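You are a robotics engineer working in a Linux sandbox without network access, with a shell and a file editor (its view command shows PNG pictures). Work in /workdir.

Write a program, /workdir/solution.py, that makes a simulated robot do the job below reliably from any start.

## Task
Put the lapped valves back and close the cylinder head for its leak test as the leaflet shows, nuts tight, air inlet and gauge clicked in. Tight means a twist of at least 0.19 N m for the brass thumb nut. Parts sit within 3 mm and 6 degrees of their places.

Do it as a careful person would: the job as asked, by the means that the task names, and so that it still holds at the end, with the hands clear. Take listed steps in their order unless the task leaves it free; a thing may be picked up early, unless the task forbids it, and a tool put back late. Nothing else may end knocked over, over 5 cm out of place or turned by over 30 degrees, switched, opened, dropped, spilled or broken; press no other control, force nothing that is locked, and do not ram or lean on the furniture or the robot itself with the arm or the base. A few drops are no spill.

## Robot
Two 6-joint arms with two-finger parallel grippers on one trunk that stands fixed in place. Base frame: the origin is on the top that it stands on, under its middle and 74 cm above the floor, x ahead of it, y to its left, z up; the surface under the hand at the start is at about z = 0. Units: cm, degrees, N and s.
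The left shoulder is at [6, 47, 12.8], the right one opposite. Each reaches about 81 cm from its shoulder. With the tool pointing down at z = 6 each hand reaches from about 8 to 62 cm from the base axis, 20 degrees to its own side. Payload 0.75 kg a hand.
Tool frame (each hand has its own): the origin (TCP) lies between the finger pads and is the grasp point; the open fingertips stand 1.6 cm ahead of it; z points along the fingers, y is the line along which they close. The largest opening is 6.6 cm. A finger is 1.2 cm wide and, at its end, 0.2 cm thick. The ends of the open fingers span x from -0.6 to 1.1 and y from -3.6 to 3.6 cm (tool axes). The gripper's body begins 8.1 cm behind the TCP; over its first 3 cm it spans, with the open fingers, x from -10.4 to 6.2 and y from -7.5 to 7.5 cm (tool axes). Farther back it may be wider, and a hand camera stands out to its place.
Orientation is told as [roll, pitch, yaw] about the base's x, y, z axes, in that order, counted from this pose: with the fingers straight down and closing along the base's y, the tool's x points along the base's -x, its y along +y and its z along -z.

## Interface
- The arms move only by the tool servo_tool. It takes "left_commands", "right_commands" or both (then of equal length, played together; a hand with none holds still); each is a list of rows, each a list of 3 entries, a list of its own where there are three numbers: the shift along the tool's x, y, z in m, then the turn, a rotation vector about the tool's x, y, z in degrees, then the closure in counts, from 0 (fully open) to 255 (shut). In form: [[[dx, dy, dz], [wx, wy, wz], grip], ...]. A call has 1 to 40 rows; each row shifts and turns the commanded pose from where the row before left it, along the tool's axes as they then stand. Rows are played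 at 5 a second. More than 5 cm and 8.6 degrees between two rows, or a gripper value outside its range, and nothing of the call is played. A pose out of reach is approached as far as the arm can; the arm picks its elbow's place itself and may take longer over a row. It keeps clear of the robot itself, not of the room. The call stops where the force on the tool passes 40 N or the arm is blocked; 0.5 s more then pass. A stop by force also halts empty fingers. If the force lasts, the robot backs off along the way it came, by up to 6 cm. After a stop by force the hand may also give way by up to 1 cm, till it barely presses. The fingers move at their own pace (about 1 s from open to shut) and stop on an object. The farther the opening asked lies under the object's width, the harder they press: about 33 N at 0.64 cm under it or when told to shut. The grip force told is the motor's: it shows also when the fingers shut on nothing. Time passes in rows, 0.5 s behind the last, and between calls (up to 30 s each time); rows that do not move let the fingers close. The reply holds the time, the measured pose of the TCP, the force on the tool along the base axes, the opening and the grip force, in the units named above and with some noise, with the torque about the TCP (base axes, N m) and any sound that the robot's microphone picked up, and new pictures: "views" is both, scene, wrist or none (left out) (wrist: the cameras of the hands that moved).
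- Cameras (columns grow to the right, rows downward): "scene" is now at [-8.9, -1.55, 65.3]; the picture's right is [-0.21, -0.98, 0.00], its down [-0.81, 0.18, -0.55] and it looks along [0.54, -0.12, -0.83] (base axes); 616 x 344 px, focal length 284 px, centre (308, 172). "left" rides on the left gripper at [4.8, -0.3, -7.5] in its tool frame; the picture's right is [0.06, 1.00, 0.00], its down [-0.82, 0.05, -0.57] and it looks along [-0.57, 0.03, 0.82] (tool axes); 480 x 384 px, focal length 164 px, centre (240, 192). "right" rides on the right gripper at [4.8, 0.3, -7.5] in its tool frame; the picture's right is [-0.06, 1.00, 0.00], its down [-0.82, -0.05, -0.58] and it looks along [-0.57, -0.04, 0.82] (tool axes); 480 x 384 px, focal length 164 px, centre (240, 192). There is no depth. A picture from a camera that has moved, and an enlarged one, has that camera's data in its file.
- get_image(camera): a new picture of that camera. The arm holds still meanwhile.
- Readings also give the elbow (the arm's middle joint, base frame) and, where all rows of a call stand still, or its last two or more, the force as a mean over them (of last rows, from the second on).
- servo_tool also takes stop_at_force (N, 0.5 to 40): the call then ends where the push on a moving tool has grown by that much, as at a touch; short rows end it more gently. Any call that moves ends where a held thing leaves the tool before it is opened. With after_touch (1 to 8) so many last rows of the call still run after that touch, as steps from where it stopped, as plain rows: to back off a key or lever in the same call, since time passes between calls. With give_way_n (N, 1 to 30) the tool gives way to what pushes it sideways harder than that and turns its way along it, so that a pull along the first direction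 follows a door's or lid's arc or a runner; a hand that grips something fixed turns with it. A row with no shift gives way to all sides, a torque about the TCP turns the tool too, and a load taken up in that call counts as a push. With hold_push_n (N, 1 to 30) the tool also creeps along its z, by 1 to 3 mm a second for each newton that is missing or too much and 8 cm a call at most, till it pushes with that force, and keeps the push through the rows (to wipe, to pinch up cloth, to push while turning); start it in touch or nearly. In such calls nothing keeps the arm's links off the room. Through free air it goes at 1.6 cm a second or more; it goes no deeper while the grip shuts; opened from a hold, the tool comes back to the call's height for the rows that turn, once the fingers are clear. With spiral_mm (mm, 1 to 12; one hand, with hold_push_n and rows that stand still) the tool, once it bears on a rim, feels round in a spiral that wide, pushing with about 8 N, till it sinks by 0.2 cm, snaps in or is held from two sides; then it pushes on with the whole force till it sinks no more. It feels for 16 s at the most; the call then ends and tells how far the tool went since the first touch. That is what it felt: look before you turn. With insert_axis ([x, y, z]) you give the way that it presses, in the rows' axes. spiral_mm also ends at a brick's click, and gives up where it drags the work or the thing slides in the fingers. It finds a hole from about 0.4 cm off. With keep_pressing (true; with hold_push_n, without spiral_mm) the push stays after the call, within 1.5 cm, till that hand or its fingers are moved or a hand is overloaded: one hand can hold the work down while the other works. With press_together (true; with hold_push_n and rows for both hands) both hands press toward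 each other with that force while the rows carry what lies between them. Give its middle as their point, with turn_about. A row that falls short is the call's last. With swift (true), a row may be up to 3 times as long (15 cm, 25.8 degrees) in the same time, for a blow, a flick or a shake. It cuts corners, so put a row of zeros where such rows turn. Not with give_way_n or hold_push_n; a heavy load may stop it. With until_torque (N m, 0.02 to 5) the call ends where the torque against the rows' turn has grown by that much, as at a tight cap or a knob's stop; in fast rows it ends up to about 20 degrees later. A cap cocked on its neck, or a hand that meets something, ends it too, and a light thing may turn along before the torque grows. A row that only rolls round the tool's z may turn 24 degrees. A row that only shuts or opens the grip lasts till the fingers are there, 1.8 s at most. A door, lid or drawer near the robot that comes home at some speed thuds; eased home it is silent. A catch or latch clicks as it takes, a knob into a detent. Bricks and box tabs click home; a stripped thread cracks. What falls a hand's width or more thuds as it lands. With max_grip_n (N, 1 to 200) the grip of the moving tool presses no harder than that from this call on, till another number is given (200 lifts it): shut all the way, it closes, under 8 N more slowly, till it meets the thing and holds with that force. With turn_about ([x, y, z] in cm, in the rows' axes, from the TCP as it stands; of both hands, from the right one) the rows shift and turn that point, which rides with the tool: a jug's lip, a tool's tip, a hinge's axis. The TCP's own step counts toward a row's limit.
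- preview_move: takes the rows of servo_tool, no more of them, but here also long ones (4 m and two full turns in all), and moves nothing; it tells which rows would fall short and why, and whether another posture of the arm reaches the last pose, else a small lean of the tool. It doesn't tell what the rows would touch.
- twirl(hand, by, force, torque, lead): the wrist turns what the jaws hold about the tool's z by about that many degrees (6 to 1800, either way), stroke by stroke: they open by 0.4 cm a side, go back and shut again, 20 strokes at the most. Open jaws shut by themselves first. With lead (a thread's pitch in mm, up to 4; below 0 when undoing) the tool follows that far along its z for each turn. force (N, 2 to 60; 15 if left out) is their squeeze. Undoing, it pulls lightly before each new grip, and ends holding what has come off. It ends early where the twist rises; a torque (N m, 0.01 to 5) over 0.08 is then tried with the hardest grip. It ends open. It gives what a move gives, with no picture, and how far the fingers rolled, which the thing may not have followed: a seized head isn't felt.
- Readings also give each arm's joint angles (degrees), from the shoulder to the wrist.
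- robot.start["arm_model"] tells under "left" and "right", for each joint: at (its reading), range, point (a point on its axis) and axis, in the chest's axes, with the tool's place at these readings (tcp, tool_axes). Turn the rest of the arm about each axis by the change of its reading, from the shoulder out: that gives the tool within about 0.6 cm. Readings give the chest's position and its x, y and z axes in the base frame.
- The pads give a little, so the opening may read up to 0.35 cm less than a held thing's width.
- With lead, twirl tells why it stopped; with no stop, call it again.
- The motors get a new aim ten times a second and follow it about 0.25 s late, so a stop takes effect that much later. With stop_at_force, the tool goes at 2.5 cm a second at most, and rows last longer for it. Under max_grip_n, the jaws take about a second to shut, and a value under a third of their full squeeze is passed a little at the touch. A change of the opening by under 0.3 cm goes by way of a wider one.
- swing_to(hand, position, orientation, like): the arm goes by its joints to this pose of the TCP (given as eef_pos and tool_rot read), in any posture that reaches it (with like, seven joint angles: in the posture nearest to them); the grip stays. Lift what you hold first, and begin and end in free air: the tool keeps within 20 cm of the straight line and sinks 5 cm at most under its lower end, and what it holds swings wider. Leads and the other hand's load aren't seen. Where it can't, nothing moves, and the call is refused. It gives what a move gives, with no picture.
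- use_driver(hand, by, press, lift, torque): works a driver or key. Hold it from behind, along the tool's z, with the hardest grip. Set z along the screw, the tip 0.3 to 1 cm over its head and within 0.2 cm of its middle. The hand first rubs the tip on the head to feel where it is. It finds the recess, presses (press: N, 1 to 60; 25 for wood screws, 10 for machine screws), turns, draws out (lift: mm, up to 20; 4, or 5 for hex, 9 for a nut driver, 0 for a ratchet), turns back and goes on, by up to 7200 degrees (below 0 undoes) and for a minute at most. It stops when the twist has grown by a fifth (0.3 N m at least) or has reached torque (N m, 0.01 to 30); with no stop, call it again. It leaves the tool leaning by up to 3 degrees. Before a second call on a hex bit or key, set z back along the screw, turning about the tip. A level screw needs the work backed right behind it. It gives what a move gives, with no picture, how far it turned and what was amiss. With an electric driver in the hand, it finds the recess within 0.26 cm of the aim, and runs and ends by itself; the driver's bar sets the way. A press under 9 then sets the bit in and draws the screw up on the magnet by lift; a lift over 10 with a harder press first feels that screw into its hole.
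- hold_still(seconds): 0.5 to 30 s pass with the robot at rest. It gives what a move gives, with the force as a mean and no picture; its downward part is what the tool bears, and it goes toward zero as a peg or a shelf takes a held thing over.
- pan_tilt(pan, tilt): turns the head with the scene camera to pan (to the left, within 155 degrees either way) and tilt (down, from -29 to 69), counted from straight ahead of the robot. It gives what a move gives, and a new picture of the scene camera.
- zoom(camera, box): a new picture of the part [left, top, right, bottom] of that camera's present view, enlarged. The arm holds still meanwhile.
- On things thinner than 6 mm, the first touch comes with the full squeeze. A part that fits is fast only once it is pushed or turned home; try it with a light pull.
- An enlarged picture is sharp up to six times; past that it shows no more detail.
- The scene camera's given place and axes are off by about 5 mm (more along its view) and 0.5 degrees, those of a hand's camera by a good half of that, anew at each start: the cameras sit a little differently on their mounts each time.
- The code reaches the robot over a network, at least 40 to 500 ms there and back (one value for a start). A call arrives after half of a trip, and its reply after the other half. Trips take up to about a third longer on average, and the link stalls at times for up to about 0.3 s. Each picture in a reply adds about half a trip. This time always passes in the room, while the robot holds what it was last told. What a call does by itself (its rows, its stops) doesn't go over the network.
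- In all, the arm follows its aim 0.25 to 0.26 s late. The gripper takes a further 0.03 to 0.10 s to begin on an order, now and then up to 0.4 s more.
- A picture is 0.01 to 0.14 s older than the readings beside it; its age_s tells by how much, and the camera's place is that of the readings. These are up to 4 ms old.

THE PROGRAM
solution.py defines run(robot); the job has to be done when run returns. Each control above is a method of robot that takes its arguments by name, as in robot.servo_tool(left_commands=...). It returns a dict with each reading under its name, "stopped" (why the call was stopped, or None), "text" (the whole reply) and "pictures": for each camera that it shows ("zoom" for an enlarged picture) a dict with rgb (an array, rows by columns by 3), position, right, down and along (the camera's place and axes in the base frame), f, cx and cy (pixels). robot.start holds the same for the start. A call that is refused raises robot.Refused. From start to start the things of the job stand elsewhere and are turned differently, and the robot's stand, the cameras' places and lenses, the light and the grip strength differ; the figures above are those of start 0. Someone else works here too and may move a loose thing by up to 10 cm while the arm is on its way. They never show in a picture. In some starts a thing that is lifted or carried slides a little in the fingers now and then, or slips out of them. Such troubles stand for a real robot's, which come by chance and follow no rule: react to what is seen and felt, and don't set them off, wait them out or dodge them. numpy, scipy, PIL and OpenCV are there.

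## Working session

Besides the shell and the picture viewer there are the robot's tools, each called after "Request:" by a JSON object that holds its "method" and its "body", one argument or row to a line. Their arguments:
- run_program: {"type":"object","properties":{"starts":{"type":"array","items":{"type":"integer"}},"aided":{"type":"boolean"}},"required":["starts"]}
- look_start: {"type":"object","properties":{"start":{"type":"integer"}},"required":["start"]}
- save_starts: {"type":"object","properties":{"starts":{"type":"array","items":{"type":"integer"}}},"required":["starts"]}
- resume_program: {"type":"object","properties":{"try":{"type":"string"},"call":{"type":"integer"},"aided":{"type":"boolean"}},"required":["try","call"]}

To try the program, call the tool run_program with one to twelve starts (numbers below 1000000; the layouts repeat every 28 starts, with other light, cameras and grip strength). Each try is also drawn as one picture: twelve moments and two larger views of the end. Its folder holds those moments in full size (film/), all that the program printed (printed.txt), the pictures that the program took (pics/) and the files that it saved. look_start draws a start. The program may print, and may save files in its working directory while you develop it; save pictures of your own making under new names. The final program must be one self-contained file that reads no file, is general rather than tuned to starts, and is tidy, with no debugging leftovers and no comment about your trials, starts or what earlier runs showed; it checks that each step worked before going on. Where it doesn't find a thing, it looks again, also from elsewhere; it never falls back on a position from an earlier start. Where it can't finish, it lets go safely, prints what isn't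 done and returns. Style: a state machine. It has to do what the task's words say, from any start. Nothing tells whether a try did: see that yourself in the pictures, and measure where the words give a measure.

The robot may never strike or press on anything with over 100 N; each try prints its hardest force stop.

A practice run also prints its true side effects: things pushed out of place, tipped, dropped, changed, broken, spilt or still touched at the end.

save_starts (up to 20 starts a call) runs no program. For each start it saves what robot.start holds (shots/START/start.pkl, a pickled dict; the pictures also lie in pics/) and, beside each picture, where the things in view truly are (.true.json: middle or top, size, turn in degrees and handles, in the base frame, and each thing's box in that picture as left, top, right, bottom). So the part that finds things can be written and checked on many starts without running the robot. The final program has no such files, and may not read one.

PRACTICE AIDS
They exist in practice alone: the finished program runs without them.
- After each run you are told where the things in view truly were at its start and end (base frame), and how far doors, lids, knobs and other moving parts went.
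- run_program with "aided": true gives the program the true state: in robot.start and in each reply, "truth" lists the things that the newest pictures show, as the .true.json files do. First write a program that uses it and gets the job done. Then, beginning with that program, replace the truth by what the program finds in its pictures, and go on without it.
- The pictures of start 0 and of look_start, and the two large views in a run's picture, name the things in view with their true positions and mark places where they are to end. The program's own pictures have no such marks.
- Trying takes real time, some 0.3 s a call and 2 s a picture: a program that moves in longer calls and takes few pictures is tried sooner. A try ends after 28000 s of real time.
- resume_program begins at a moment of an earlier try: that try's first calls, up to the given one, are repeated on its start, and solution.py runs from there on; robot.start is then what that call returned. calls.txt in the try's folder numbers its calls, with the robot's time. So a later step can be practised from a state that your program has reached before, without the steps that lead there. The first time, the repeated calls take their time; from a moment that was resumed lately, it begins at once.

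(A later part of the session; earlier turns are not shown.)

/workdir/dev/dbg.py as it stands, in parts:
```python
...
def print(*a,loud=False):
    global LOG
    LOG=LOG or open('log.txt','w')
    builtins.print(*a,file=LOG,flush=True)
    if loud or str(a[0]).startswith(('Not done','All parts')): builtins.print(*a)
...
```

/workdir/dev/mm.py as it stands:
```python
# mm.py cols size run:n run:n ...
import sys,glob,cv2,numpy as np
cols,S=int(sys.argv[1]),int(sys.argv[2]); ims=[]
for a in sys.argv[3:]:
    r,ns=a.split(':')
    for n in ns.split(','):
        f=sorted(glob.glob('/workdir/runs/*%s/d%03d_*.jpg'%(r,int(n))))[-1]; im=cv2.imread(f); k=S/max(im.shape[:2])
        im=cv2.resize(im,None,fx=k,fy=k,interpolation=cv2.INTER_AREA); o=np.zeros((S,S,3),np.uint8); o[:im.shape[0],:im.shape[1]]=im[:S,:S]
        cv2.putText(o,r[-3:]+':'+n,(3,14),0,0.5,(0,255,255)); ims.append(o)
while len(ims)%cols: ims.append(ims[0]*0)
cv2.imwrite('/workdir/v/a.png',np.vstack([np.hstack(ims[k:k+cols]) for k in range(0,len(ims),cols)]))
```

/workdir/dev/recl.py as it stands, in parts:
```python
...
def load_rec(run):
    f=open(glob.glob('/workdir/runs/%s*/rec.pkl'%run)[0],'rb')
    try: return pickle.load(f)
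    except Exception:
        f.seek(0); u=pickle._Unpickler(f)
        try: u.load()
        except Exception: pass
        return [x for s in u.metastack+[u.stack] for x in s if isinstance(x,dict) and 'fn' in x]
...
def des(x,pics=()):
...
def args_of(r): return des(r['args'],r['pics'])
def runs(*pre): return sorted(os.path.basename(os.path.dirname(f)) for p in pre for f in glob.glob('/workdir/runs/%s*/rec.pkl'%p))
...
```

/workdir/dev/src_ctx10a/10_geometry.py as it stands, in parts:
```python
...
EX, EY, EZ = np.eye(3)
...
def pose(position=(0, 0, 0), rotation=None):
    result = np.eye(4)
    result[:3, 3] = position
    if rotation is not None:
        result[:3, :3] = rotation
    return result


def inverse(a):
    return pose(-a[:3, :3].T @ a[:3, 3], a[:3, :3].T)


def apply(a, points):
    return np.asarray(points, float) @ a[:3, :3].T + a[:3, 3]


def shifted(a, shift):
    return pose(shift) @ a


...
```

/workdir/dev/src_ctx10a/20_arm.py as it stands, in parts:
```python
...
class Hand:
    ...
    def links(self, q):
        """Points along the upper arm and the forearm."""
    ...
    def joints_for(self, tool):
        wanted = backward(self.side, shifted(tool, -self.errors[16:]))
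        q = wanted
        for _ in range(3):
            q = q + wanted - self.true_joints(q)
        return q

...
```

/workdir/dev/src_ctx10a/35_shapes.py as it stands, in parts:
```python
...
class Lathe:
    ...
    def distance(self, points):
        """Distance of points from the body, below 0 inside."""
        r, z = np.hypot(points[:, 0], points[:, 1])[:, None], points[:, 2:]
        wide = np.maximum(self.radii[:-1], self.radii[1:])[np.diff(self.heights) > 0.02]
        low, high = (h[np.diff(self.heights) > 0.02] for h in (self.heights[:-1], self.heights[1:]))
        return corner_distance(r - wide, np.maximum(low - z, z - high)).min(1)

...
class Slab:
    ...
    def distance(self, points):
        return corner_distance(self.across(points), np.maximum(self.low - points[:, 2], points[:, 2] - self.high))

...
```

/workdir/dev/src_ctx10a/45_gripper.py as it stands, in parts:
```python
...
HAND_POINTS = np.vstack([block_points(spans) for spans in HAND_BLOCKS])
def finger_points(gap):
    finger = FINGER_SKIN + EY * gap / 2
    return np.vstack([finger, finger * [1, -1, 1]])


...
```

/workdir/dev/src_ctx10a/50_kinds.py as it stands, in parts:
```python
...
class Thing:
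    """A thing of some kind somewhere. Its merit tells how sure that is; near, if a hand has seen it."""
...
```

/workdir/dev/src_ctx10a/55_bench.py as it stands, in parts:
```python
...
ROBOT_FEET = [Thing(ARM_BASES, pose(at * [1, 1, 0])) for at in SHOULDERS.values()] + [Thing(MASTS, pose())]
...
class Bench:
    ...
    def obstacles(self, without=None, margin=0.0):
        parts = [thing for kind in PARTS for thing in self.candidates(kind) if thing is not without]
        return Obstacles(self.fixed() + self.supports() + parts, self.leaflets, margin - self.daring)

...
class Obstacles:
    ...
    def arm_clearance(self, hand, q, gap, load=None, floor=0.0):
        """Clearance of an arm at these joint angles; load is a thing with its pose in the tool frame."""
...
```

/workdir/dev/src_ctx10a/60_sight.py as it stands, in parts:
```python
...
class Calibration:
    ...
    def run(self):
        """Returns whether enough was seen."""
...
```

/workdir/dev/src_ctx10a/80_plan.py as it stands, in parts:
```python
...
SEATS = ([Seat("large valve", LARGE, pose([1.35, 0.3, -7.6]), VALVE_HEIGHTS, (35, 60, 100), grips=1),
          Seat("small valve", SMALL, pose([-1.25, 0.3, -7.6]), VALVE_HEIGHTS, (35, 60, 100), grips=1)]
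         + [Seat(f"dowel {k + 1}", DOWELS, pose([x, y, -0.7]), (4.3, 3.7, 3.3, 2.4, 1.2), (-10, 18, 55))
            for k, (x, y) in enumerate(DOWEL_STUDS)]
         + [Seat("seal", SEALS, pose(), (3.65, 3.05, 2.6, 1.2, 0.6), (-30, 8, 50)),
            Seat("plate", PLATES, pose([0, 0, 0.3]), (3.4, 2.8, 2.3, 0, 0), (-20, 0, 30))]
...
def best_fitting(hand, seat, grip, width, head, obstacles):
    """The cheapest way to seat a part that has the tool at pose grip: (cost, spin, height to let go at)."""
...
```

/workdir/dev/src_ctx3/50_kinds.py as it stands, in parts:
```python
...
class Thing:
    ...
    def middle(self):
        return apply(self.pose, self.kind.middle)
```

```bash
cd /workdir; sed -n 1,48p runs/047_start250/log.txt | cut -c1-230; python3 dev/mm.py 3 520 047_start250:8,9,10,11,12,13
```

```text
SURVEY t=0 c=0 real=0
   seen seal [40.19 7.76 1.35] t0 0.82 | plate [41.70 -33.43 1.40] t0 0.78 | small valve [40.49 -1.52 0.66] t81 0.63 | thumb nut [10.42 -13.24 1.60] t0 0.75 | gauge [18.70 -9.00 2.50] t0 0.62 | large valve [46.60 -3.58 0.75] t81 0
CALIBRATE t=8 c=15 real=58
   cal right 3 8 rms 0.43 [0.65 0.10 -0.12 -1.23 1.97 0.56 0.03 -0.06 0.09 -0.08 -0.20 -0.13 -0.26 -0.00 -0.08 0.09 0.68 -0.12 -0.04] [188.  178.  166.5]
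SEARCH t=68 c=34 real=107
   seen thumb nut [42.63 -13.92 1.60] t0 0.71 | thumb nut [43.66 -8.63 1.60] t0 0.71 | large valve [31.23 -22.78 1.95] t83 0.31 leaf 54.4 d1
CHOOSE t=72 c=36 real=121
   plan small valve [40.49 -1.52 0.66] -> small valve right lean 82 z6.7 depth 0.30 cost 5.7
APPROACH t=72 c=36 real=124
   look small valve d [0.11 0.13 -0.02] z 0.64 tilt 83 merit 0.78 d2
   line off [0.01 0.02 -0.56 -0.08 -0.62 -0.39] lag [-0.02 -1.85 0.30 -0.00 -0.23 -0.01] [0.10 0.58 0.49 0.25 0.24 0.24]
   look2 True [0.03 -0.00 -0.10] 0.60  true[0.07 -0.02 0.06] d3
GRASP t=88 c=43 real=137
   at [-0.00 -0.00 -0.05] [14.20 24.30 -2.90]
   held [0.00 0.01 -0.03] [0.05 0.93 0.40] 0.69 gap 1.92  true[0.11 0.08 0.14] d4
CARRY t=90 c=46 real=140
   held [0.01 0.00 -0.01] [-0.03 0.46 -0.17] 0.75 gap 1.92  true[0.18 -0.05 0.04] d5
   site [0.03 0.03 0.05 0.01 0.04 0.04] 0.78 n90 d6
INSERT t=98 c=49 real=150
   trim [0.08 0.05 4.82] tilt 0.4 F [1.80 0.00 3.90] 
   sunk [-0.19 -0.12 3.24] tilt 2.4 F [-5.50 -2.70 3.50] 
RELEASE t=102 c=51 real=152
   down 2.4 [0.01 0.03 2.68] tilt 0.6 F [7.00 0.40 8.20] 
VERIFY t=105 c=54 real=155
   fitted [0.00 -0.01 0.02 0.18 0.36 -0.00] 0.82  true[0.09 0.10 -0.09] d7
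Fitted: small valve
CHOOSE t=105 c=55 real=157
   plan large valve [46.69 -3.48 0.75] -> large valve right lean 90 z6.7 depth 0.80 cost 7.0
APPROACH t=105 c=55 real=158
   look large valve d [-0.02 -0.28 0.02] z 0.77 tilt 82 merit 0.39 d8
   line off [-0.14 0.34 -0.60 0.03 -0.17 0.02] lag [-0.02 -2.26 0.80 0.01 -0.41 -0.01] [0.12 0.63 0.49 0.17 0.23 0.15]
   line off [-0.22 0.21 -0.27 -0.40 -0.45 0.15] lag [-0.02 -2.34 1.17 0.01 -0.38 -0.01] [0.13 0.80 0.49 0.15 0.23 0.15]
   look2 True [0.10 0.32 -0.02] 0.70  true[0.03 -0.07 -0.06] d9
GRASP t=123 c=63 real=173
   at [0.04 -0.12 -0.06] [-18.00 -19.90 -0.30]
   line off [-0.76 0.08 1.82 -0.44 -1.69 0.11] lag [-0.02 -2.52 1.31 0.01 -0.41 -0.01] [0.12 0.77 0.49 0.16 0.18 0.15]
   held [0.03 0.01 0.03] [0.00 0.34 0.17] 0.85 gap 2.35  true[-0.02 -0.15 0.03] d10
CARRY t=125 c=66 real=177
   held [-0.02 0.00 0.02] [-0.00 0.55 0.02] 0.73 gap 2.35  true[0.19 0.07 0.01] d11
   site [0.02 0.01 0.03 -0.00 0.12 0.09] 0.76 n154 d12
INSERT t=137 c=70 real=189
   line off [-0.60 -0.14 0.04 -0.20 0.33 0.17] lag [-0.02 -1.73 1.10 -0.01 -0.45 -0.01] [0.12 0.77 0.39 0.16 0.18 0.15]
   line off [-0.59 -0.15 0.05 -0.11 0.12 0.12] lag [-0.02 -1.62 1.15 -0.02 -0.48 -0.01] [0.12 0.77 0.43 0.16 0.18 0.15]
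   line off [-0.60 -0.17 0.05 -0.01 0.01 0.10] lag [-0.02 -1.53 1.20 -0.03 -0.50 -0.01] [0.12 0.77 0.46 0.16 0.18 0.16]
   trim [0.11 0.13 5.50] tilt 0.1 F [2.20 -0.70 20.20] 
   sunk [-0.08 0.07 5.62] tilt 2.8 F [2.40 0.40 1.50] 
   text: ["right joints allow a turn about the tool's z of: [120.0, -220.0]", 'stops so far: 1, the hardest at 42 N', 'stopped in row 1 (right hand): the force on the tool passed its limit at 42 N (the readings are from after the 
insert: stopped in row 1 (right hand): the force on the tool passed its limit at 42 N (the readings are from after the stop); the commanded pose is now the measured one
```

View /workdir/v/a.png

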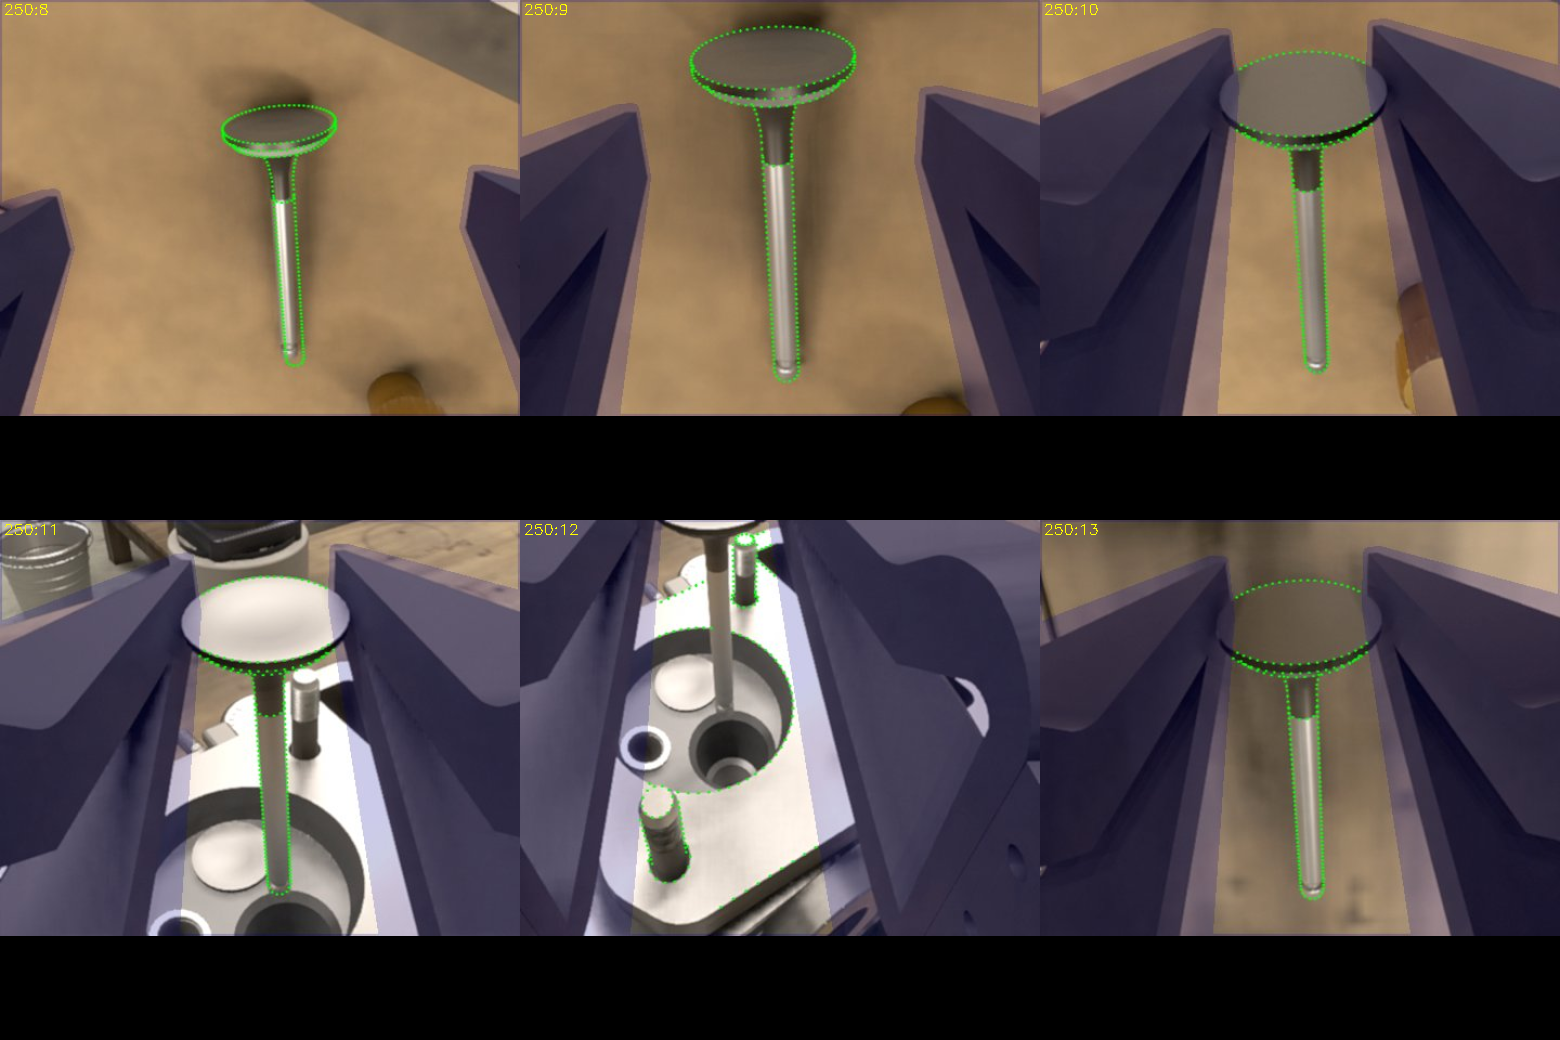

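```bash
cd /workdir; ls runs/047_start250 | head -30 | tr '\n' ' '; sed -n 1,80p runs/047_start250/calls.txt | cut -c1-150 | awk 'NR>14' | head -70; for d in runs/04[5-7]_*; do echo $d $(grep -o "lag \[[^]]*\]" $d/log.txt | awk '{if($3<m)m=$3; if($4>M)M=$4} END{print m,M,NR}'); done
```

```text
calls.txt d000_seen.jpg d001_seen.jpg d002_look.jpg d003_look2.jpg d004_held.jpg d005_held.jpg d006_site.jpg d007_fitted.jpg d008_look.jpg d009_look2.jpg d010_held.jpg d011_held.jpg d012_site.jpg d013_held.jpg d014_look.jpg d015_look2.jpg d016_held.jpg d017_held.jpg d018_site.jpg d019_fitted.jpg d020_look.jpg d021_look2.jpg d022_held.jpg d023_held.jpg d024_site.jpg d025_fitted.jpg d026_seen.jpg d027_look.jpg d028_look2.jpg 15 11.3 s zoom
16 32.9 s servo_tool
17 33.0 s zoom
18 33.3 s zoom
19 38.8 s servo_tool
20 39.0 s zoom
21 42.9 s servo_tool
22 43.1 s zoom
23 43.4 s zoom
24 46.7 s servo_tool
25 46.9 s zoom
26 50.5 s servo_tool
27 50.6 s zoom
28 50.9 s zoom
29 59.5 s servo_tool
30 59.7 s zoom
31 63.5 s servo_tool
32 63.6 s zoom
33 67.8 s servo_tool
34 68.0 s zoom
35 72.0 s servo_tool
36 72.2 s zoom
37 83.1 s servo_tool
38 83.2 s zoom
39 85.0 s servo_tool
40 85.8 s servo_tool
41 86.0 s zoom
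42 87.3 s servo_tool
43 88.1 s servo_tool
44 89.4 s servo_tool
45 90.4 s servo_tool
46 90.6 s zoom
47 98.5 s servo_tool
48 98.7 s zoom
49 99.2 s zoom
50 100.6 s servo_tool
51 101.5 s servo_tool
52 102.5 s servo_tool
53 103.5 s servo_tool
54 104.8 s servo_tool
55 104.9 s zoom
56 115.3 s servo_tool
57 117.7 s servo_tool
58 117.9 s zoom
59 119.4 s servo_tool
60 120.2 s servo_tool
61 121.2 s servo_tool
62 121.3 s zoom
63 122.8 s servo_tool
64 124.1 s servo_tool
65 125.1 s servo_tool
66 125.2 s zoom
67 134.6 s servo_tool
68 137.4 s servo_tool
69 137.5 s zoom
70 138.1 s zoom
71 139.5 s servo_tool
72 140.3 s servo_tool
73 141.2 s servo_tool
74 142.3 s servo_tool
75 143.4 s hold_still
76 144.2 s servo_tool
77 152.5 s servo_tool
78 152.7 s zoom
79 154.5 s servo_tool
80 155.5 s servo_tool
runs/045_start232 -1.41 0.53 18
runs/045_start233 -1.87 0.75 15
runs/045_start234 -1.28 0.02 15
runs/045_start235 -1.06 15
runs/045_start236 -2.05 0.96 19
runs/045_start237 -2.34 1.25 24
runs/045_start238 -1.24 18
runs/045_start239 -1.23 0.09 27
runs/046_start240 -0.82 13
runs/046_start241 -1.14 10
runs/046_start242 -1.40 0.14 17
runs/046_start243 -1.41 0.09 15
runs/046_start244 -1.79 0.36 21
runs/046_start245 -1.00 0.18 10
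runs/046_start262 -0.85 15
runs/046_start267 -1.16 18
runs/047_start246 -0.79 0.10 25
runs/047_start247 -1.59 0.17 23
runs/047_start248 -1.11 0.18 22
runs/047_start249 -1.48 18
runs/047_start250 -2.52 1.31 17
runs/047_start251 -1.20 22
runs/047_start290 -0.90 21
runs/047_start318 -1.15 13
```

```bash
cd /workdir; cat src/65_survey.py src/60_sight.py src/45_gripper.py
```

```text
# --------------------------------------------------------------------------------------------
# Overviews: enlarged pictures joined into one that looks straight down
# --------------------------------------------------------------------------------------------

MARGIN, DENSITY = 90, 14
STRAIGHT_DOWN = np.array([-EY, -EX, -EZ]).T


def lens_matrix(f, centre):
    return np.array([[f, 0, centre[0]], [0, f, centre[1]], [0, 0, 1]])


def tiles(lens, camera, area, height, density):
    """Boxes of a camera's picture that cover an area (x0, x1, y0, y1) with density pixels a cm."""
    size = np.array(lens["rgb"].shape[1::-1], float)
    x, y = np.meshgrid(np.linspace(*area[:2], 40), np.linspace(*area[2:], 40))
    local = apply(inverse(camera), np.c_[x.ravel(), y.ravel(), np.full(x.size, height)])
    local = local[local[:, 2] > 1]
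    pixels = lens["f"] * local[:, :2] / local[:, 2:] + [lens["cx"], lens["cy"]]
    inside = ((pixels > 0) & (pixels < size)).all(1)
    pixels, depths, boxes = pixels[inside], local[inside, 2], []
    top, bottom = (pixels[:, 1].min(), pixels[:, 1].max()) if len(pixels) else (0, 0)
    while top < bottom - 2:
        depth = depths[np.abs(pixels[:, 1] - top) < size[1] / 4].mean()
        span = size / np.clip(density * depth / lens["f"], 1, 6)
        top = min(top, size[1] - span[1])
        columns = pixels[np.abs(pixels[:, 1] - top - span[1] / 2) < span[1] / 2 + 2, 0]
        count = max(int(np.ceil(np.ptp(columns) / (0.98 * span[0]) - 0.15)), 1)
        middles = (columns.min() + columns.max()) / 2 + (np.arange(count) - (count - 1) / 2) * 0.98 * span[0]
        for left in np.clip(middles - span[0] / 2, 0, size[0] - span[0]):
            boxes.append([left, top, min(left + span[0], size[0]), min(top + span[1], size[1])])
        top += 0.97 * span[1] if top + span[1] < size[1] else size[1]
    return boxes


def mosaic(views, area, height, density=DENSITY):
    """One view, straight down from where these were taken, of an area at this height."""
    eye, size = views[0].eye, (int(density * (area[3] - area[2])), int(density * (area[1] - area[0])))
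    whole = {"f": density * (eye[2] - height), "cx": density * (area[3] - eye[1]), "cy": density * (area[1] - eye[0])}
    to_rays = STRAIGHT_DOWN @ np.linalg.inv(lens_matrix(whole["f"], (whole["cx"] - 0.5, whole["cy"] - 0.5)))
    total, weight = np.zeros((size[1], size[0], 3), np.float32), np.zeros((size[1], size[0]), np.float32)
    for view in views:
        warp = lens_matrix(view.f, view.centre) @ view.camera[:3, :3].T @ to_rays
        rgb, share = (cv2.warpPerspective(image, warp, size, flags=cv2.INTER_LINEAR | cv2.WARP_INVERSE_MAP)
                      for image in (view.rgb, 1 - view.hidden.astype(np.float32)))
        share = (share > 0.99).astype(np.float32)
        total += rgb * share[..., None]
        weight += share
    whole["rgb"] = np.rint(total / np.maximum(weight, 1)[..., None]).astype(np.uint8)
    return View(whole, pose(eye, STRAIGHT_DOWN), cv2.dilate((weight == 0).astype(np.uint8), np.ones((7, 7))))


def matches(view, edges, tint, kind, posture, headings):
    """Slide a thing in one posture over a mosaic, patch by patch; the best places as (score, pose).

    edges and tint are maps of half the mosaic's size.
    """
    edges, tint = padded(edges, MARGIN), padded(tint, MARGIN)
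    middle = apply(posture, kind.middle)
    drop = view.eye[2] - middle[2]
    rise = apply(posture, kind.shape.edges(apply(inverse(posture), middle + [-20, 0, 40]))[0])[:, 2].std()
    span = int(np.clip(0.11 * view.f / max(rise, 0.1), 24, 240))
    size, found = np.array(edges.shape[:0:-1]) - 2 * MARGIN, []
    counts = np.ceil(size / span).astype(int)
    half = np.ceil(size / counts / 2).astype(int)
    for cell in itertools.product(*map(range, counts)):
        centre = (2 * np.array(cell) + 1) * half
        (x0, y0), (x1, y1) = centre - half + MARGIN, centre + half + MARGIN
        if (tint[y0:y1, x0:x1] > 0.5).sum() < 4:
            continue
        spot = view.on_plane(2 * centre, middle[2])
        best, which = np.zeros(2 * half[::-1], np.float32), np.zeros(2 * half[::-1], int)
        poses = [flat(*spot[:2], 0, angle) @ shifted(posture, -middle * [1, 1, 0]) for angle in headings]
        for k, placed in enumerate(poses):
            points, tangents, _ = kind.shape.edges(apply(inverse(placed), view.eye))
            keep = np.linspace(0, len(points) - 1, min(len(points), 64)).astype(int)
            pixels = view.project(apply(placed, points[keep]))
            along = view.project(apply(placed, points[keep] + 0.01 * tangents[keep])) - pixels
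            bins = np.rint(np.arctan2(along[:, 0], -along[:, 1]) * View.BINS / np.pi).astype(int) % View.BINS
            score = slid([edges[b] for b in bins], pixels, half)
            score *= 0.2 + slid(itertools.repeat(tint), view.project(apply(placed, kind.inside)), half)
            which[score > best] = k
            np.maximum(best, score, out=best)
        peaks = (best == cv2.dilate(best, np.ones((9, 9)))) & (best > 0.12)
        for y, x in zip(*np.nonzero(peaks)):
            shift = STRAIGHT_DOWN[:, :2] @ ([x, y] - half) * 2 * drop / view.f
            found.append((float(best[y, x]), shifted(poses[which[y, x]], shift)))
    return found


def slid(maps, pixels, half):
    """The mean of the maps at these pixels, for every shift up to half."""
    total = np.zeros(2 * half[::-1], np.float32)
    for layer, (x, y) in zip(maps, np.rint(pixels / 2).astype(int) + MARGIN - half):
        piece = layer[max(y, 0):y + 2 * half[1], max(x, 0):x + 2 * half[0]]
        if piece.shape == total.shape:
            total += piece
    return total / len(pixels)
# --------------------------------------------------------------------------------------------
# Looking with the hands' cameras, and calibrating the arms by it
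# --------------------------------------------------------------------------------------------


def zoom_box(lens, camera, points, most=6.0):
    """The part of a camera's picture that takes in these points."""
    size = np.array(lens["rgb"].shape[1::-1], float)
    local = apply(inverse(camera), points)
    pixels = np.clip(lens["f"] * local[:, :2] / np.maximum(local[:, 2:], 0.5) + [lens["cx"], lens["cy"]], 0, size)
    span = size * np.clip((np.ptp(pixels, axis=0) / size).max(), 1 / most, 1)
    corner = np.clip((pixels.min(0) + pixels.max(0) - span) / 2, 0, size - span)
    return np.r_[corner, np.minimum(corner + span, size)].tolist()


def surround(points, margin):
    return np.vstack([points + margin * step for step in np.vstack([np.eye(3), -np.eye(3)])])


def snapshot(hand, points, most=5.0):
    """A picture of these points by the hand's camera, with the fingers left out."""
    box_ = zoom_box(hand.robot.start["pictures"][hand.side], hand.tool @ hand.mount(), points, most)
    picture = hand.robot.zoom(camera=hand.side, box=box_)["pictures"]["zoom"]
    hand.q = hand.picture_joints(picture)
    view = View(picture, hand.tool @ hand.mount())
    for side, corners in itertools.product((1, -1), FINGER_SHADOWS):
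        finger = (corners + EY * max(hand.gap, 0) / 2) * [1, side, 1]
        view.hide(apply(hand.tool, finger), 0.03 * view.scale_at(hand.tool[:3, 3]) + 2)
    return view


def locate(shape, guesses, views, stiffness, radius, count=3):
    """The best fit of a shape within radius cm of one of the guesses, and the share of its edges found."""
    view, starts = views[-1], []
    for guess in guesses:
        pixels = radius * view.scale_at(guess[:3, 3])
        slack = int(np.clip(pixels / 14, 1, 4))
        starts += [(score, start, guess) for score, start in sweep(shape, guess, view, pixels + 2, slack, count)]
    best = guesses[0], 0.0
    for _, start, guess in sorted(starts, key=lambda entry: -entry[0])[:count + 1]:
        reaches = (2 * slack + 2, 1.5 * slack + 2, 3, 3, 2.5, 2)
        best = max(best, fit(shape, start, views, stiffness, reaches, guess), key=lambda result: result[1])
    return best


def certainty(shape, placed, view, floor):
    """Weights for the six directions of a nudge, by how well the view pins the shape down."""
    offsets, weights, slopes = edge_terms(shape, placed, view, 2)
    weights = weights / (1 + (offsets / 0.8) ** 2) ** 2
    doubt = 1.5 ** 2 * np.linalg.inv(slopes.T @ (weights[:, None] * slopes) + 0.01 * np.eye(6))
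    return np.linalg.cholesky(np.linalg.inv(doubt + np.diag(np.repeat(floor, 3)) ** 2)).T


def camera_postures(hand, target, distance, aim, leans, roll_step):
    """Joint angles in reach, with the line of sight, from which the camera has a target in direction aim (tool axes)."""
    outward = heading(target - SHOULDERS[hand.side])
    for lean, roll in itertools.product(leans, range(0, 360, roll_step)):
        for way in range(0, 360 if lean else 1, 45):
            rotation = turn(level(outward + way) * lean) @ turn(EZ * (outward + roll)) @ TOOL_DOWN
            sight = rotation @ unit(aim)
            q = hand.joints_for(pose(target - distance * sight - rotation @ hand.mount()[:3, 3], rotation))
            if sight[2] < -0.66 and joint_margin(q) > 8 and abs(q[3]) < 70 and abs(q[5]) < 140:
                yield q, sight


def deck_colours(view, head, shape):
    """Colours of the bare deck, which is grey and so gives a camera's colour cast."""
    points = np.array(BARE_DECK, float)
    pixels = view.project(apply(head, points))
    return list(view.lookup(view.rgb, pixels)[view.shows(pixels) & ~shape.blocks(points, apply(inverse(head), view.eye))])


class Calibration:
    """Finds a hand's errors from its camera's views of its own fingers and of the head."""

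    SPREAD = np.r_[[1.5, 1.0, 1.0, 2, 2, 2.5], [0.4] * 4, [0.3] * 6, [1.0, 0.5, 0.5]]
    MIDDLE = np.array([0.0, 1.8, 0.5])

    def __init__(self, hand, bench):
        self.hand, self.bench = hand, bench
        self.of_fingers, self.of_head, self.greys = [], [], []

    def viewpoints(self, count):
        """Joint angles, as unlike as may be, from which the camera sees the deck."""
        hand, obstacles, found = self.hand, self.bench.obstacles(margin=UNCALIBRATED), []
        for distance in (17, 22, 28, 35, 42):
            if len(found) < 60:
                found += [q for q, _ in camera_postures(hand, apply(self.bench.head, self.MIDDLE), distance,
                                                        [-0.3, 0, 1], (0, 20, 40, 60), 30)]
        weights, picked = np.array([2, 2, 2, 1.2, 1.5, 0.4]), []
        while found and len(picked) < count:
            apart = [min(np.linalg.norm((q - p) * weights) for p in picked) if picked else -np.abs(q[3:6:2]).sum()
                     for q in found]
            q = found.pop(int(np.argmax(apart)))
            if obstacles.arm_clearance(hand, q, FULL_GAP) > 1.3:
                picked.append(q)
        return picked[:1] + sorted(picked[1:], key=lambda q: q[5])

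    def see_fingers(self):
        hand, marks = self.hand, finger_marks(self.hand.gap)
        view = snapshot(hand, surround(apply(hand.tool, marks.piece[0]), 0.9))
        view.hidden[3:-3, 3:-3] = 0
        tool, share = locate(marks, [hand.tool], [view], leeway(0.3, 0.4), 0.9)
        if share > 0.45:
            self.of_fingers.append((inverse(view.camera) @ tool, certainty(marks, tool, view, (0.03, 0.5))))
            self.solve()

    def see_head(self):
        hand, head, shape = self.hand, self.bench.head, self.bench.assembly()
        doubt = (4.5, 2.0, 1.2, 0.8)[min(len(self.of_head), 3)]
        view = snapshot(hand, surround(apply(head, DECK.piece[0]), min(doubt, 3.5)))
        guesses = [nudged(head, [0, 0, 0, 0, 0, yaw]) for yaw in ((0, -4, 4) if doubt > 1.5 else (0,))]
        seen, share = locate(shape, guesses, [view], leeway(doubt, 4), doubt)
        seen, share = fit(shape, seen, [view], leeway(1, 4), (6, 4, 3, 2, 2))
        if share > 0.4:
            self.of_head.append((hand.q, inverse(view.camera) @ seen, certainty(shape, seen, view, (0.025, 0.06))))
            self.greys += deck_colours(view, seen, shape)
            self.solve()

    def misfit(self, errors):
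        hand = self.hand
        mount = hand.mount(errors)
        terms = [weights @ difference(mount @ seen, pose()) for seen, weights in self.of_fingers]
        terms += [weights @ difference(hand.tool_at(q, errors) @ mount @ seen, self.bench.head)
                  for q, seen, weights in self.of_head]
        return np.concatenate([np.arcsinh(term / 4) * 4 for term in terms] + [errors / self.SPREAD])

    def solve(self):
        self.hand.errors = least_squares(self.misfit, self.hand.errors, max_nfev=12).x

    def run(self):
        """Returns whether enough was seen."""
        self.hand.grip = 0
        for k, q in enumerate(self.viewpoints(8)):
            self.hand.follow(route(self.hand, q, self.bench.obstacles(margin=UNCALIBRATED)))
            if k % 2 == 0 and len(self.of_fingers) < 3:
                self.see_fingers()
            self.see_head()
        if len(self.of_head) < 4 or not self.of_fingers or not self.greys:
            return False
        self.hand.white = np.median(self.greys, 0)
        return True
# --------------------------------------------------------------------------------------------
# The gripper, in the tool frame
# --------------------------------------------------------------------------------------------

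PAD_MIDDLE, FINGER_END = 0.3, 1.6
FINGER_SECTIONS = [(1.6, -0.15, 0.87, 0.25), (-3.6, -1.4, 2.35, 2.35), (-5.3, -2.0, 3.7, 2.8), (-8.0, -2.0, 2.6, 2.9)]
HAND_BLOCKS = [((-2.7, 2.7), (-7.7, 7.7), (-11.5, -8.0)), ((2.7, 6.2), (-1.3, 1.3), (-10.0, -7.2)),
               ((-10.4, -2.7), (-2.3, 2.3), (-14.5, -9.0)), ((-3.5, 3.5), (-3.5, 3.5), (-23.0, -11.5))]
FINGER_SHADOWS = [[(-0.15, 0, 1.6), (0.87, 0, 1.6), (0.87, 0.2, 1.6), (2.2, 0, -3.6), (2.2, 2.35, -3.6), (-1.4, 0, -3.6)],
                  [(3.25, 0.6, -5.3), (3.25, 4.5, -5.3), (2.2, 0, -3.6), (-1.4, 0, -3.6), (-2, 0, -8), (-2, 6, -8)]]


def finger_corners(gap, side):
    """The four corners of each section of one finger."""
    return np.array([[[x, side * (gap / 2 + y), z] for x, y in ((x0, 0), (x1, 0), (x1, thick), (x0, thick))]
                     for z, x0, x1, thick in FINGER_SECTIONS])


def finger_skin():
    """Points on the skin of one shut finger, set closer toward its end."""
    corners, points = finger_corners(0, 1), []
    for z in np.r_[np.arange(1.6, -1.7, -0.4), np.arange(-2.3, -8, -0.8)]:
        loop = np.array([np.interp(-z, -corners[:, 0, 2], column) for column in corners.reshape(-1, 12).T])
        loop = loop.reshape(4, 3)
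        points += [loop + t * (np.roll(loop, 1, 0) - loop) for t in (0, 1 / 3, 2 / 3)]
    return np.vstack(points)


def block_points(spans, pitch=1.6):
    axes = [np.linspace(low, high, int((high - low) / pitch) + 2) for low, high in spans]
    points = np.stack(np.meshgrid(*axes), -1).reshape(-1, 3)
    return points[(np.isclose(points, points.min(0)) | np.isclose(points, points.max(0))).any(1)]


FINGER_SKIN = finger_skin()
HAND_POINTS = np.vstack([block_points(spans) for spans in HAND_BLOCKS])


def finger_points(gap):
    finger = FINGER_SKIN + EY * gap / 2
    return np.vstack([finger, finger * [1, -1, 1]])


def finger_marks(gap):
    """The edges of the pads that a hand's own camera sees."""
    lines = [((-0.12, 1.58), (0.84, 1.58)), ((-0.12, 1.58), (-0.65, -1.4)), ((0.84, 1.58), (1.2, 0.1)),
             ((0.43, -0.56), (0.25, -1.6)), ((0.43, -0.56), (0.71, -1.6))]
    return Lines([stroke([a[0], side * gap / 2, a[1]], [b[0], side * gap / 2, b[1]], pitch=0.08, trim=0.08)
                  for a, b in lines for side in (1, -1)])
```

```bash
cd /workdir/dev; grep -m1 "text:" ../runs/047_start250/log.txt | cut -c280-; cat > u4.py <<'E'
from recl import *
rec=load_rec('047_start250')
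r=[r for r in rec if r['fn']=='see_head' and r['n']==12][0]
hand,bench,screen=args_of(r)
ob=bench.obstacles()
load=Thing(screen.kind,inverse(hand.tool)@screen.pose)
print('head',bench.head[:3,3],'tool',hand.tool[:3,3],'z',hand.tool[:3,2],'x',hand.tool[:3,0],'q',hand.q,'foot',screen.pose[:3,3])
for h in (8,5.5,4.9,4,3.3):
    tool=shifted(hand.tool,EZ*(2.6+h-screen.pose[2,3])); q=hand.joints_for(tool)
    pts=apply(tool,np.vstack([finger_points(2.35),HAND_POINTS])); L=hand.links(q)
    print(h,q,'free %.2f'%ob.arm_clearance(hand,q,2.35,floor=-.35),'low',pts[pts[:,2].argmin()],'links',L[L[:,2].argmin()],sorted([(round(t.distance(pts).min(),2),t.kind.name) for t in ob.things+ROBOT_FEET])[:3],sorted([(round(t.distance(L).min(),2),t.kind.name) for t in ob.things+ROBOT_FEET])[:2])
print([(t.kind.name,t.middle.round(1)) for t in bench.boards])
print(best_fitting(hand,SEATS[0],load.into,2.49,bench.head,ob))
E
python3 u4.py
```

```text
'] [30.20 -15.08 14.66] [27.65 37.03 91.67 71.22 112.58 48.29] [2.40 0.40 1.50]
head [ 28.19 -15.28  10.2 ] tool [ 29.61 -15.25  17.23] z [-0.87  0.5  -0.02] x [-0.02 -0.    1.  ] q [ 27.88  32.5   92.49  71.04 112.55  48.9 ] foot [ 29.23 -14.95  10.79]
8 [ 27.88  32.72  92.54  70.92 112.45  48.62] free 0.59 low [ 36.49 -21.72   6.77] links [ 46.9  -25.25  17.41] [(np.float64(0.99), 'cylinder head'), (np.float64(2.85), 'stud'), (np.float64(3.72), 'stud')] [(np.float64(9.06), 'arm base'), (np.float64(13.5), 'cylinder head')]
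5.5 [ 27.88  35.56  93.08  69.52 111.24  45.16] free 0.50 low [ 36.49 -21.72   4.27] links [ 46.9  -25.25  14.91] [(np.float64(0.5), 'stud'), (np.float64(0.95), 'cylinder head'), (np.float64(1.61), 'stud')] [(np.float64(8.81), 'arm base'), (np.float64(11.7), 'cylinder head')]
4.9 [ 27.88  36.27  93.15  69.21 110.95  44.37] free -0.01 low [ 36.49 -21.72   3.67] links [ 46.9  -25.25  14.31] [(np.float64(-0.01), 'stud'), (np.float64(0.93), 'cylinder head'), (np.float64(1.3), 'stud')] [(np.float64(8.75), 'arm base'), (np.float64(11.11), 'thumb nut')]
4 [ 27.88  37.37  93.22  68.76 110.51  43.21] free -0.14 low [ 36.49 -21.72   2.77] links [ 46.9  -25.25  13.41] [(np.float64(-0.14), 'stud'), (np.float64(0.92), 'cylinder head'), (np.float64(1.21), 'stud')] [(np.float64(8.65), 'arm base'), (np.float64(10.21), 'thumb nut')]
3.3 [ 27.88  38.24  93.23  68.42 110.17  42.33] free -0.17 low [ 36.49 -21.72   2.07] links [ 46.9  -25.25  12.71] [(np.float64(-0.17), 'stud'), (np.float64(0.26), 'cylinder head'), (np.float64(1.17), 'base plate')] [(np.float64(8.58), 'arm base'), (np.float64(9.51), 'thumb nut')]
[('valve block', array([24.8,  6.3,  1.6])), ('nut board', array([ 27.2, -34.5,   0.8])), ('bulb board', array([30.4, 24.3,  2.6])), ('roller board', array([ 32.2, -52.8,   1.3]))]
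(np.float64(54.26704832347391), 150, np.float64(2.9999999999999996))
```

```bash
cd /workdir/dev; cat > u5.py <<'E'
from recl import *
from multiprocessing import Pool
def one(run):
    out=[]; rec=load_rec(run); hold=None
    for r in rec:
        if r['fn']=='see_load': hold=des(r['args'][1][2] if isinstance(r['args'],tuple) else r['args'][2])
        if r['fn']=='see_head' and r['state']=='carry':
            hand,bench,screen=args_of(r); load=Thing(screen.kind,inverse(hand.tool)@screen.pose)
            seat=min((s for s in SEATS if s.kind is screen.kind),key=lambda s:np.linalg.norm((apply(bench.head,s.pose[:3,3])-screen.pose[:3,3])[:2]))
            c=best_fitting(hand,seat,load.into,hold.width,bench.head,bench.obstacles())
            out.append((seat.name,c[0],run[-3:],r['n']))
    return out
with Pool(8) as p: res=sum(p.map(one,runs('045','046','047')),[])
for s in SEATS:
    c=np.array([r[1] for r in res if r[0]==s.name]); print(s.name,len(c),np.percentile(c,[0,50,90,100]).round(1),[(r[2],r[3],round(r[1],1)) for r in res if r[0]==s.name and r[1]>50])
E
time python3 u5.py
```

```text
large valve 25 [ 0.5  0.8  1.4 54.3] [('250', 12, np.float64(54.3))]
small valve 24 [0.4 1.2 2.8 3.8] []
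dowel 1 25 [0.7 0.8 0.9 0.9] []
dowel 2 29 [0.7 0.8 1.1 1.2] []
seal 31 [0.6 0.9 1.4 1.8] []
plate 26 [0.  0.  0.1 0.1] []
thumb nut 1 25 [0. 0. 0. 0.] []
thumb nut 2 24 [0. 0. 0. 0.] []
thumb nut 3 25 [0.  0.  0.1 0.1] []
thumb nut 4 27 [0.  0.  0.1 0.1] []
air inlet 24 [0.2 1.2 1.8 2.2] []
gauge 27 [0.1 0.9 1.6 2.6] []
real	0m32.918s
user	1m4.335s
sys	0m0.437s
```

```bash
cd /workdir; python3 - <<'E'
import glob,re
n=0
for d in sorted(glob.glob('runs/0[234][0-9]_start*')):
    try: L=open(d+'/log.txt').read().split('\n')
    except: continue
    n+=1; part=''
    hy=None
    for i,l in enumerate(L):
        m=re.match(r'   plan (.*?) \[',l)
        if m: part=m.group(1)
        if re.match(r'(carry|grasp|insert|set_down): .*(left the)',l):
            t=L[i-1]; v=re.findall(r'\[([-\d. ]+)\]',t)
            print(d[5:],part,l.split(':')[0],re.findall(r'row \d+',l),v[-3] if len(v)>=3 else '', 'OK' if any('All parts' in x for x in L[-3:]) else 'fail')
print(n)
E
```

```text
030_start88 small valve carry ['row 9'] 8.54 -21.54 14.40 fail
030_start88 thumb nut carry ['row 11'] 27.76 -38.29 16.17 fail
030_start91 seal grasp ['row 2'] 37.14 6.64 4.90 fail
032_start144 plate carry ['row 8'] 43.81 -30.72 11.76 OK
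032_start153 thumb nut carry ['row 1'] 38.32 -24.05 5.53 fail
032_start153 gauge carry ['row 9'] 47.64 -9.32 16.94 fail
033_start177 seal grasp ['row 2'] 37.98 3.06 4.08 OK
033_start177 thumb nut carry ['row 1'] 25.40 -51.43 6.59 OK
033_start191 gauge carry ['row 6'] 36.09 -12.16 13.96 OK
033_start191 seal grasp ['row 2'] 46.12 1.04 3.78 OK
033_start191 dowel grasp ['row 2'] 24.89 14.86 3.75 OK
034_start210 thumb nut carry ['row 8'] 40.25 -31.39 14.01 OK
034_start210 thumb nut carry ['row 8'] 43.14 -20.23 13.80 OK
034_start210 thumb nut carry ['row 8'] 7.21 -26.43 13.88 OK
034_start210 gauge carry ['row 1'] 43.51 -32.37 7.37 OK
034_start211 large valve carry ['row 9'] 11.89 -5.22 19.03 OK
034_start211 thumb nut carry ['row 1'] 41.68 -16.44 6.03 OK
036_start200 small valve grasp ['row 2'] 20.58 -3.15 4.87 OK
036_start209 thumb nut carry ['row 10'] 21.53 0.21 14.88 OK
036_start219 gauge carry ['row 5'] 36.22 -12.52 12.83 OK
038_start223 thumb nut carry ['row 10'] 16.20 -16.05 15.06 fail
039_start227 thumb nut carry ['row 9'] 20.34 -15.09 15.61 OK
039_start227 gauge carry ['row 1'] 43.00 -38.46 7.19 OK
039_start229 seal carry ['row 12'] 32.54 0.17 15.33 OK
045_start233 gauge carry ['row 7'] 40.14 -5.54 16.41 OK
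045_start239 thumb nut carry ['row 8'] 47.53 -38.74 12.65 OK
046_start243 small valve carry ['row 8'] 11.41 5.37 13.91 OK
046_start262 gauge insert ['row 1'] 28.70 -15.10 16.70 fail
99
```

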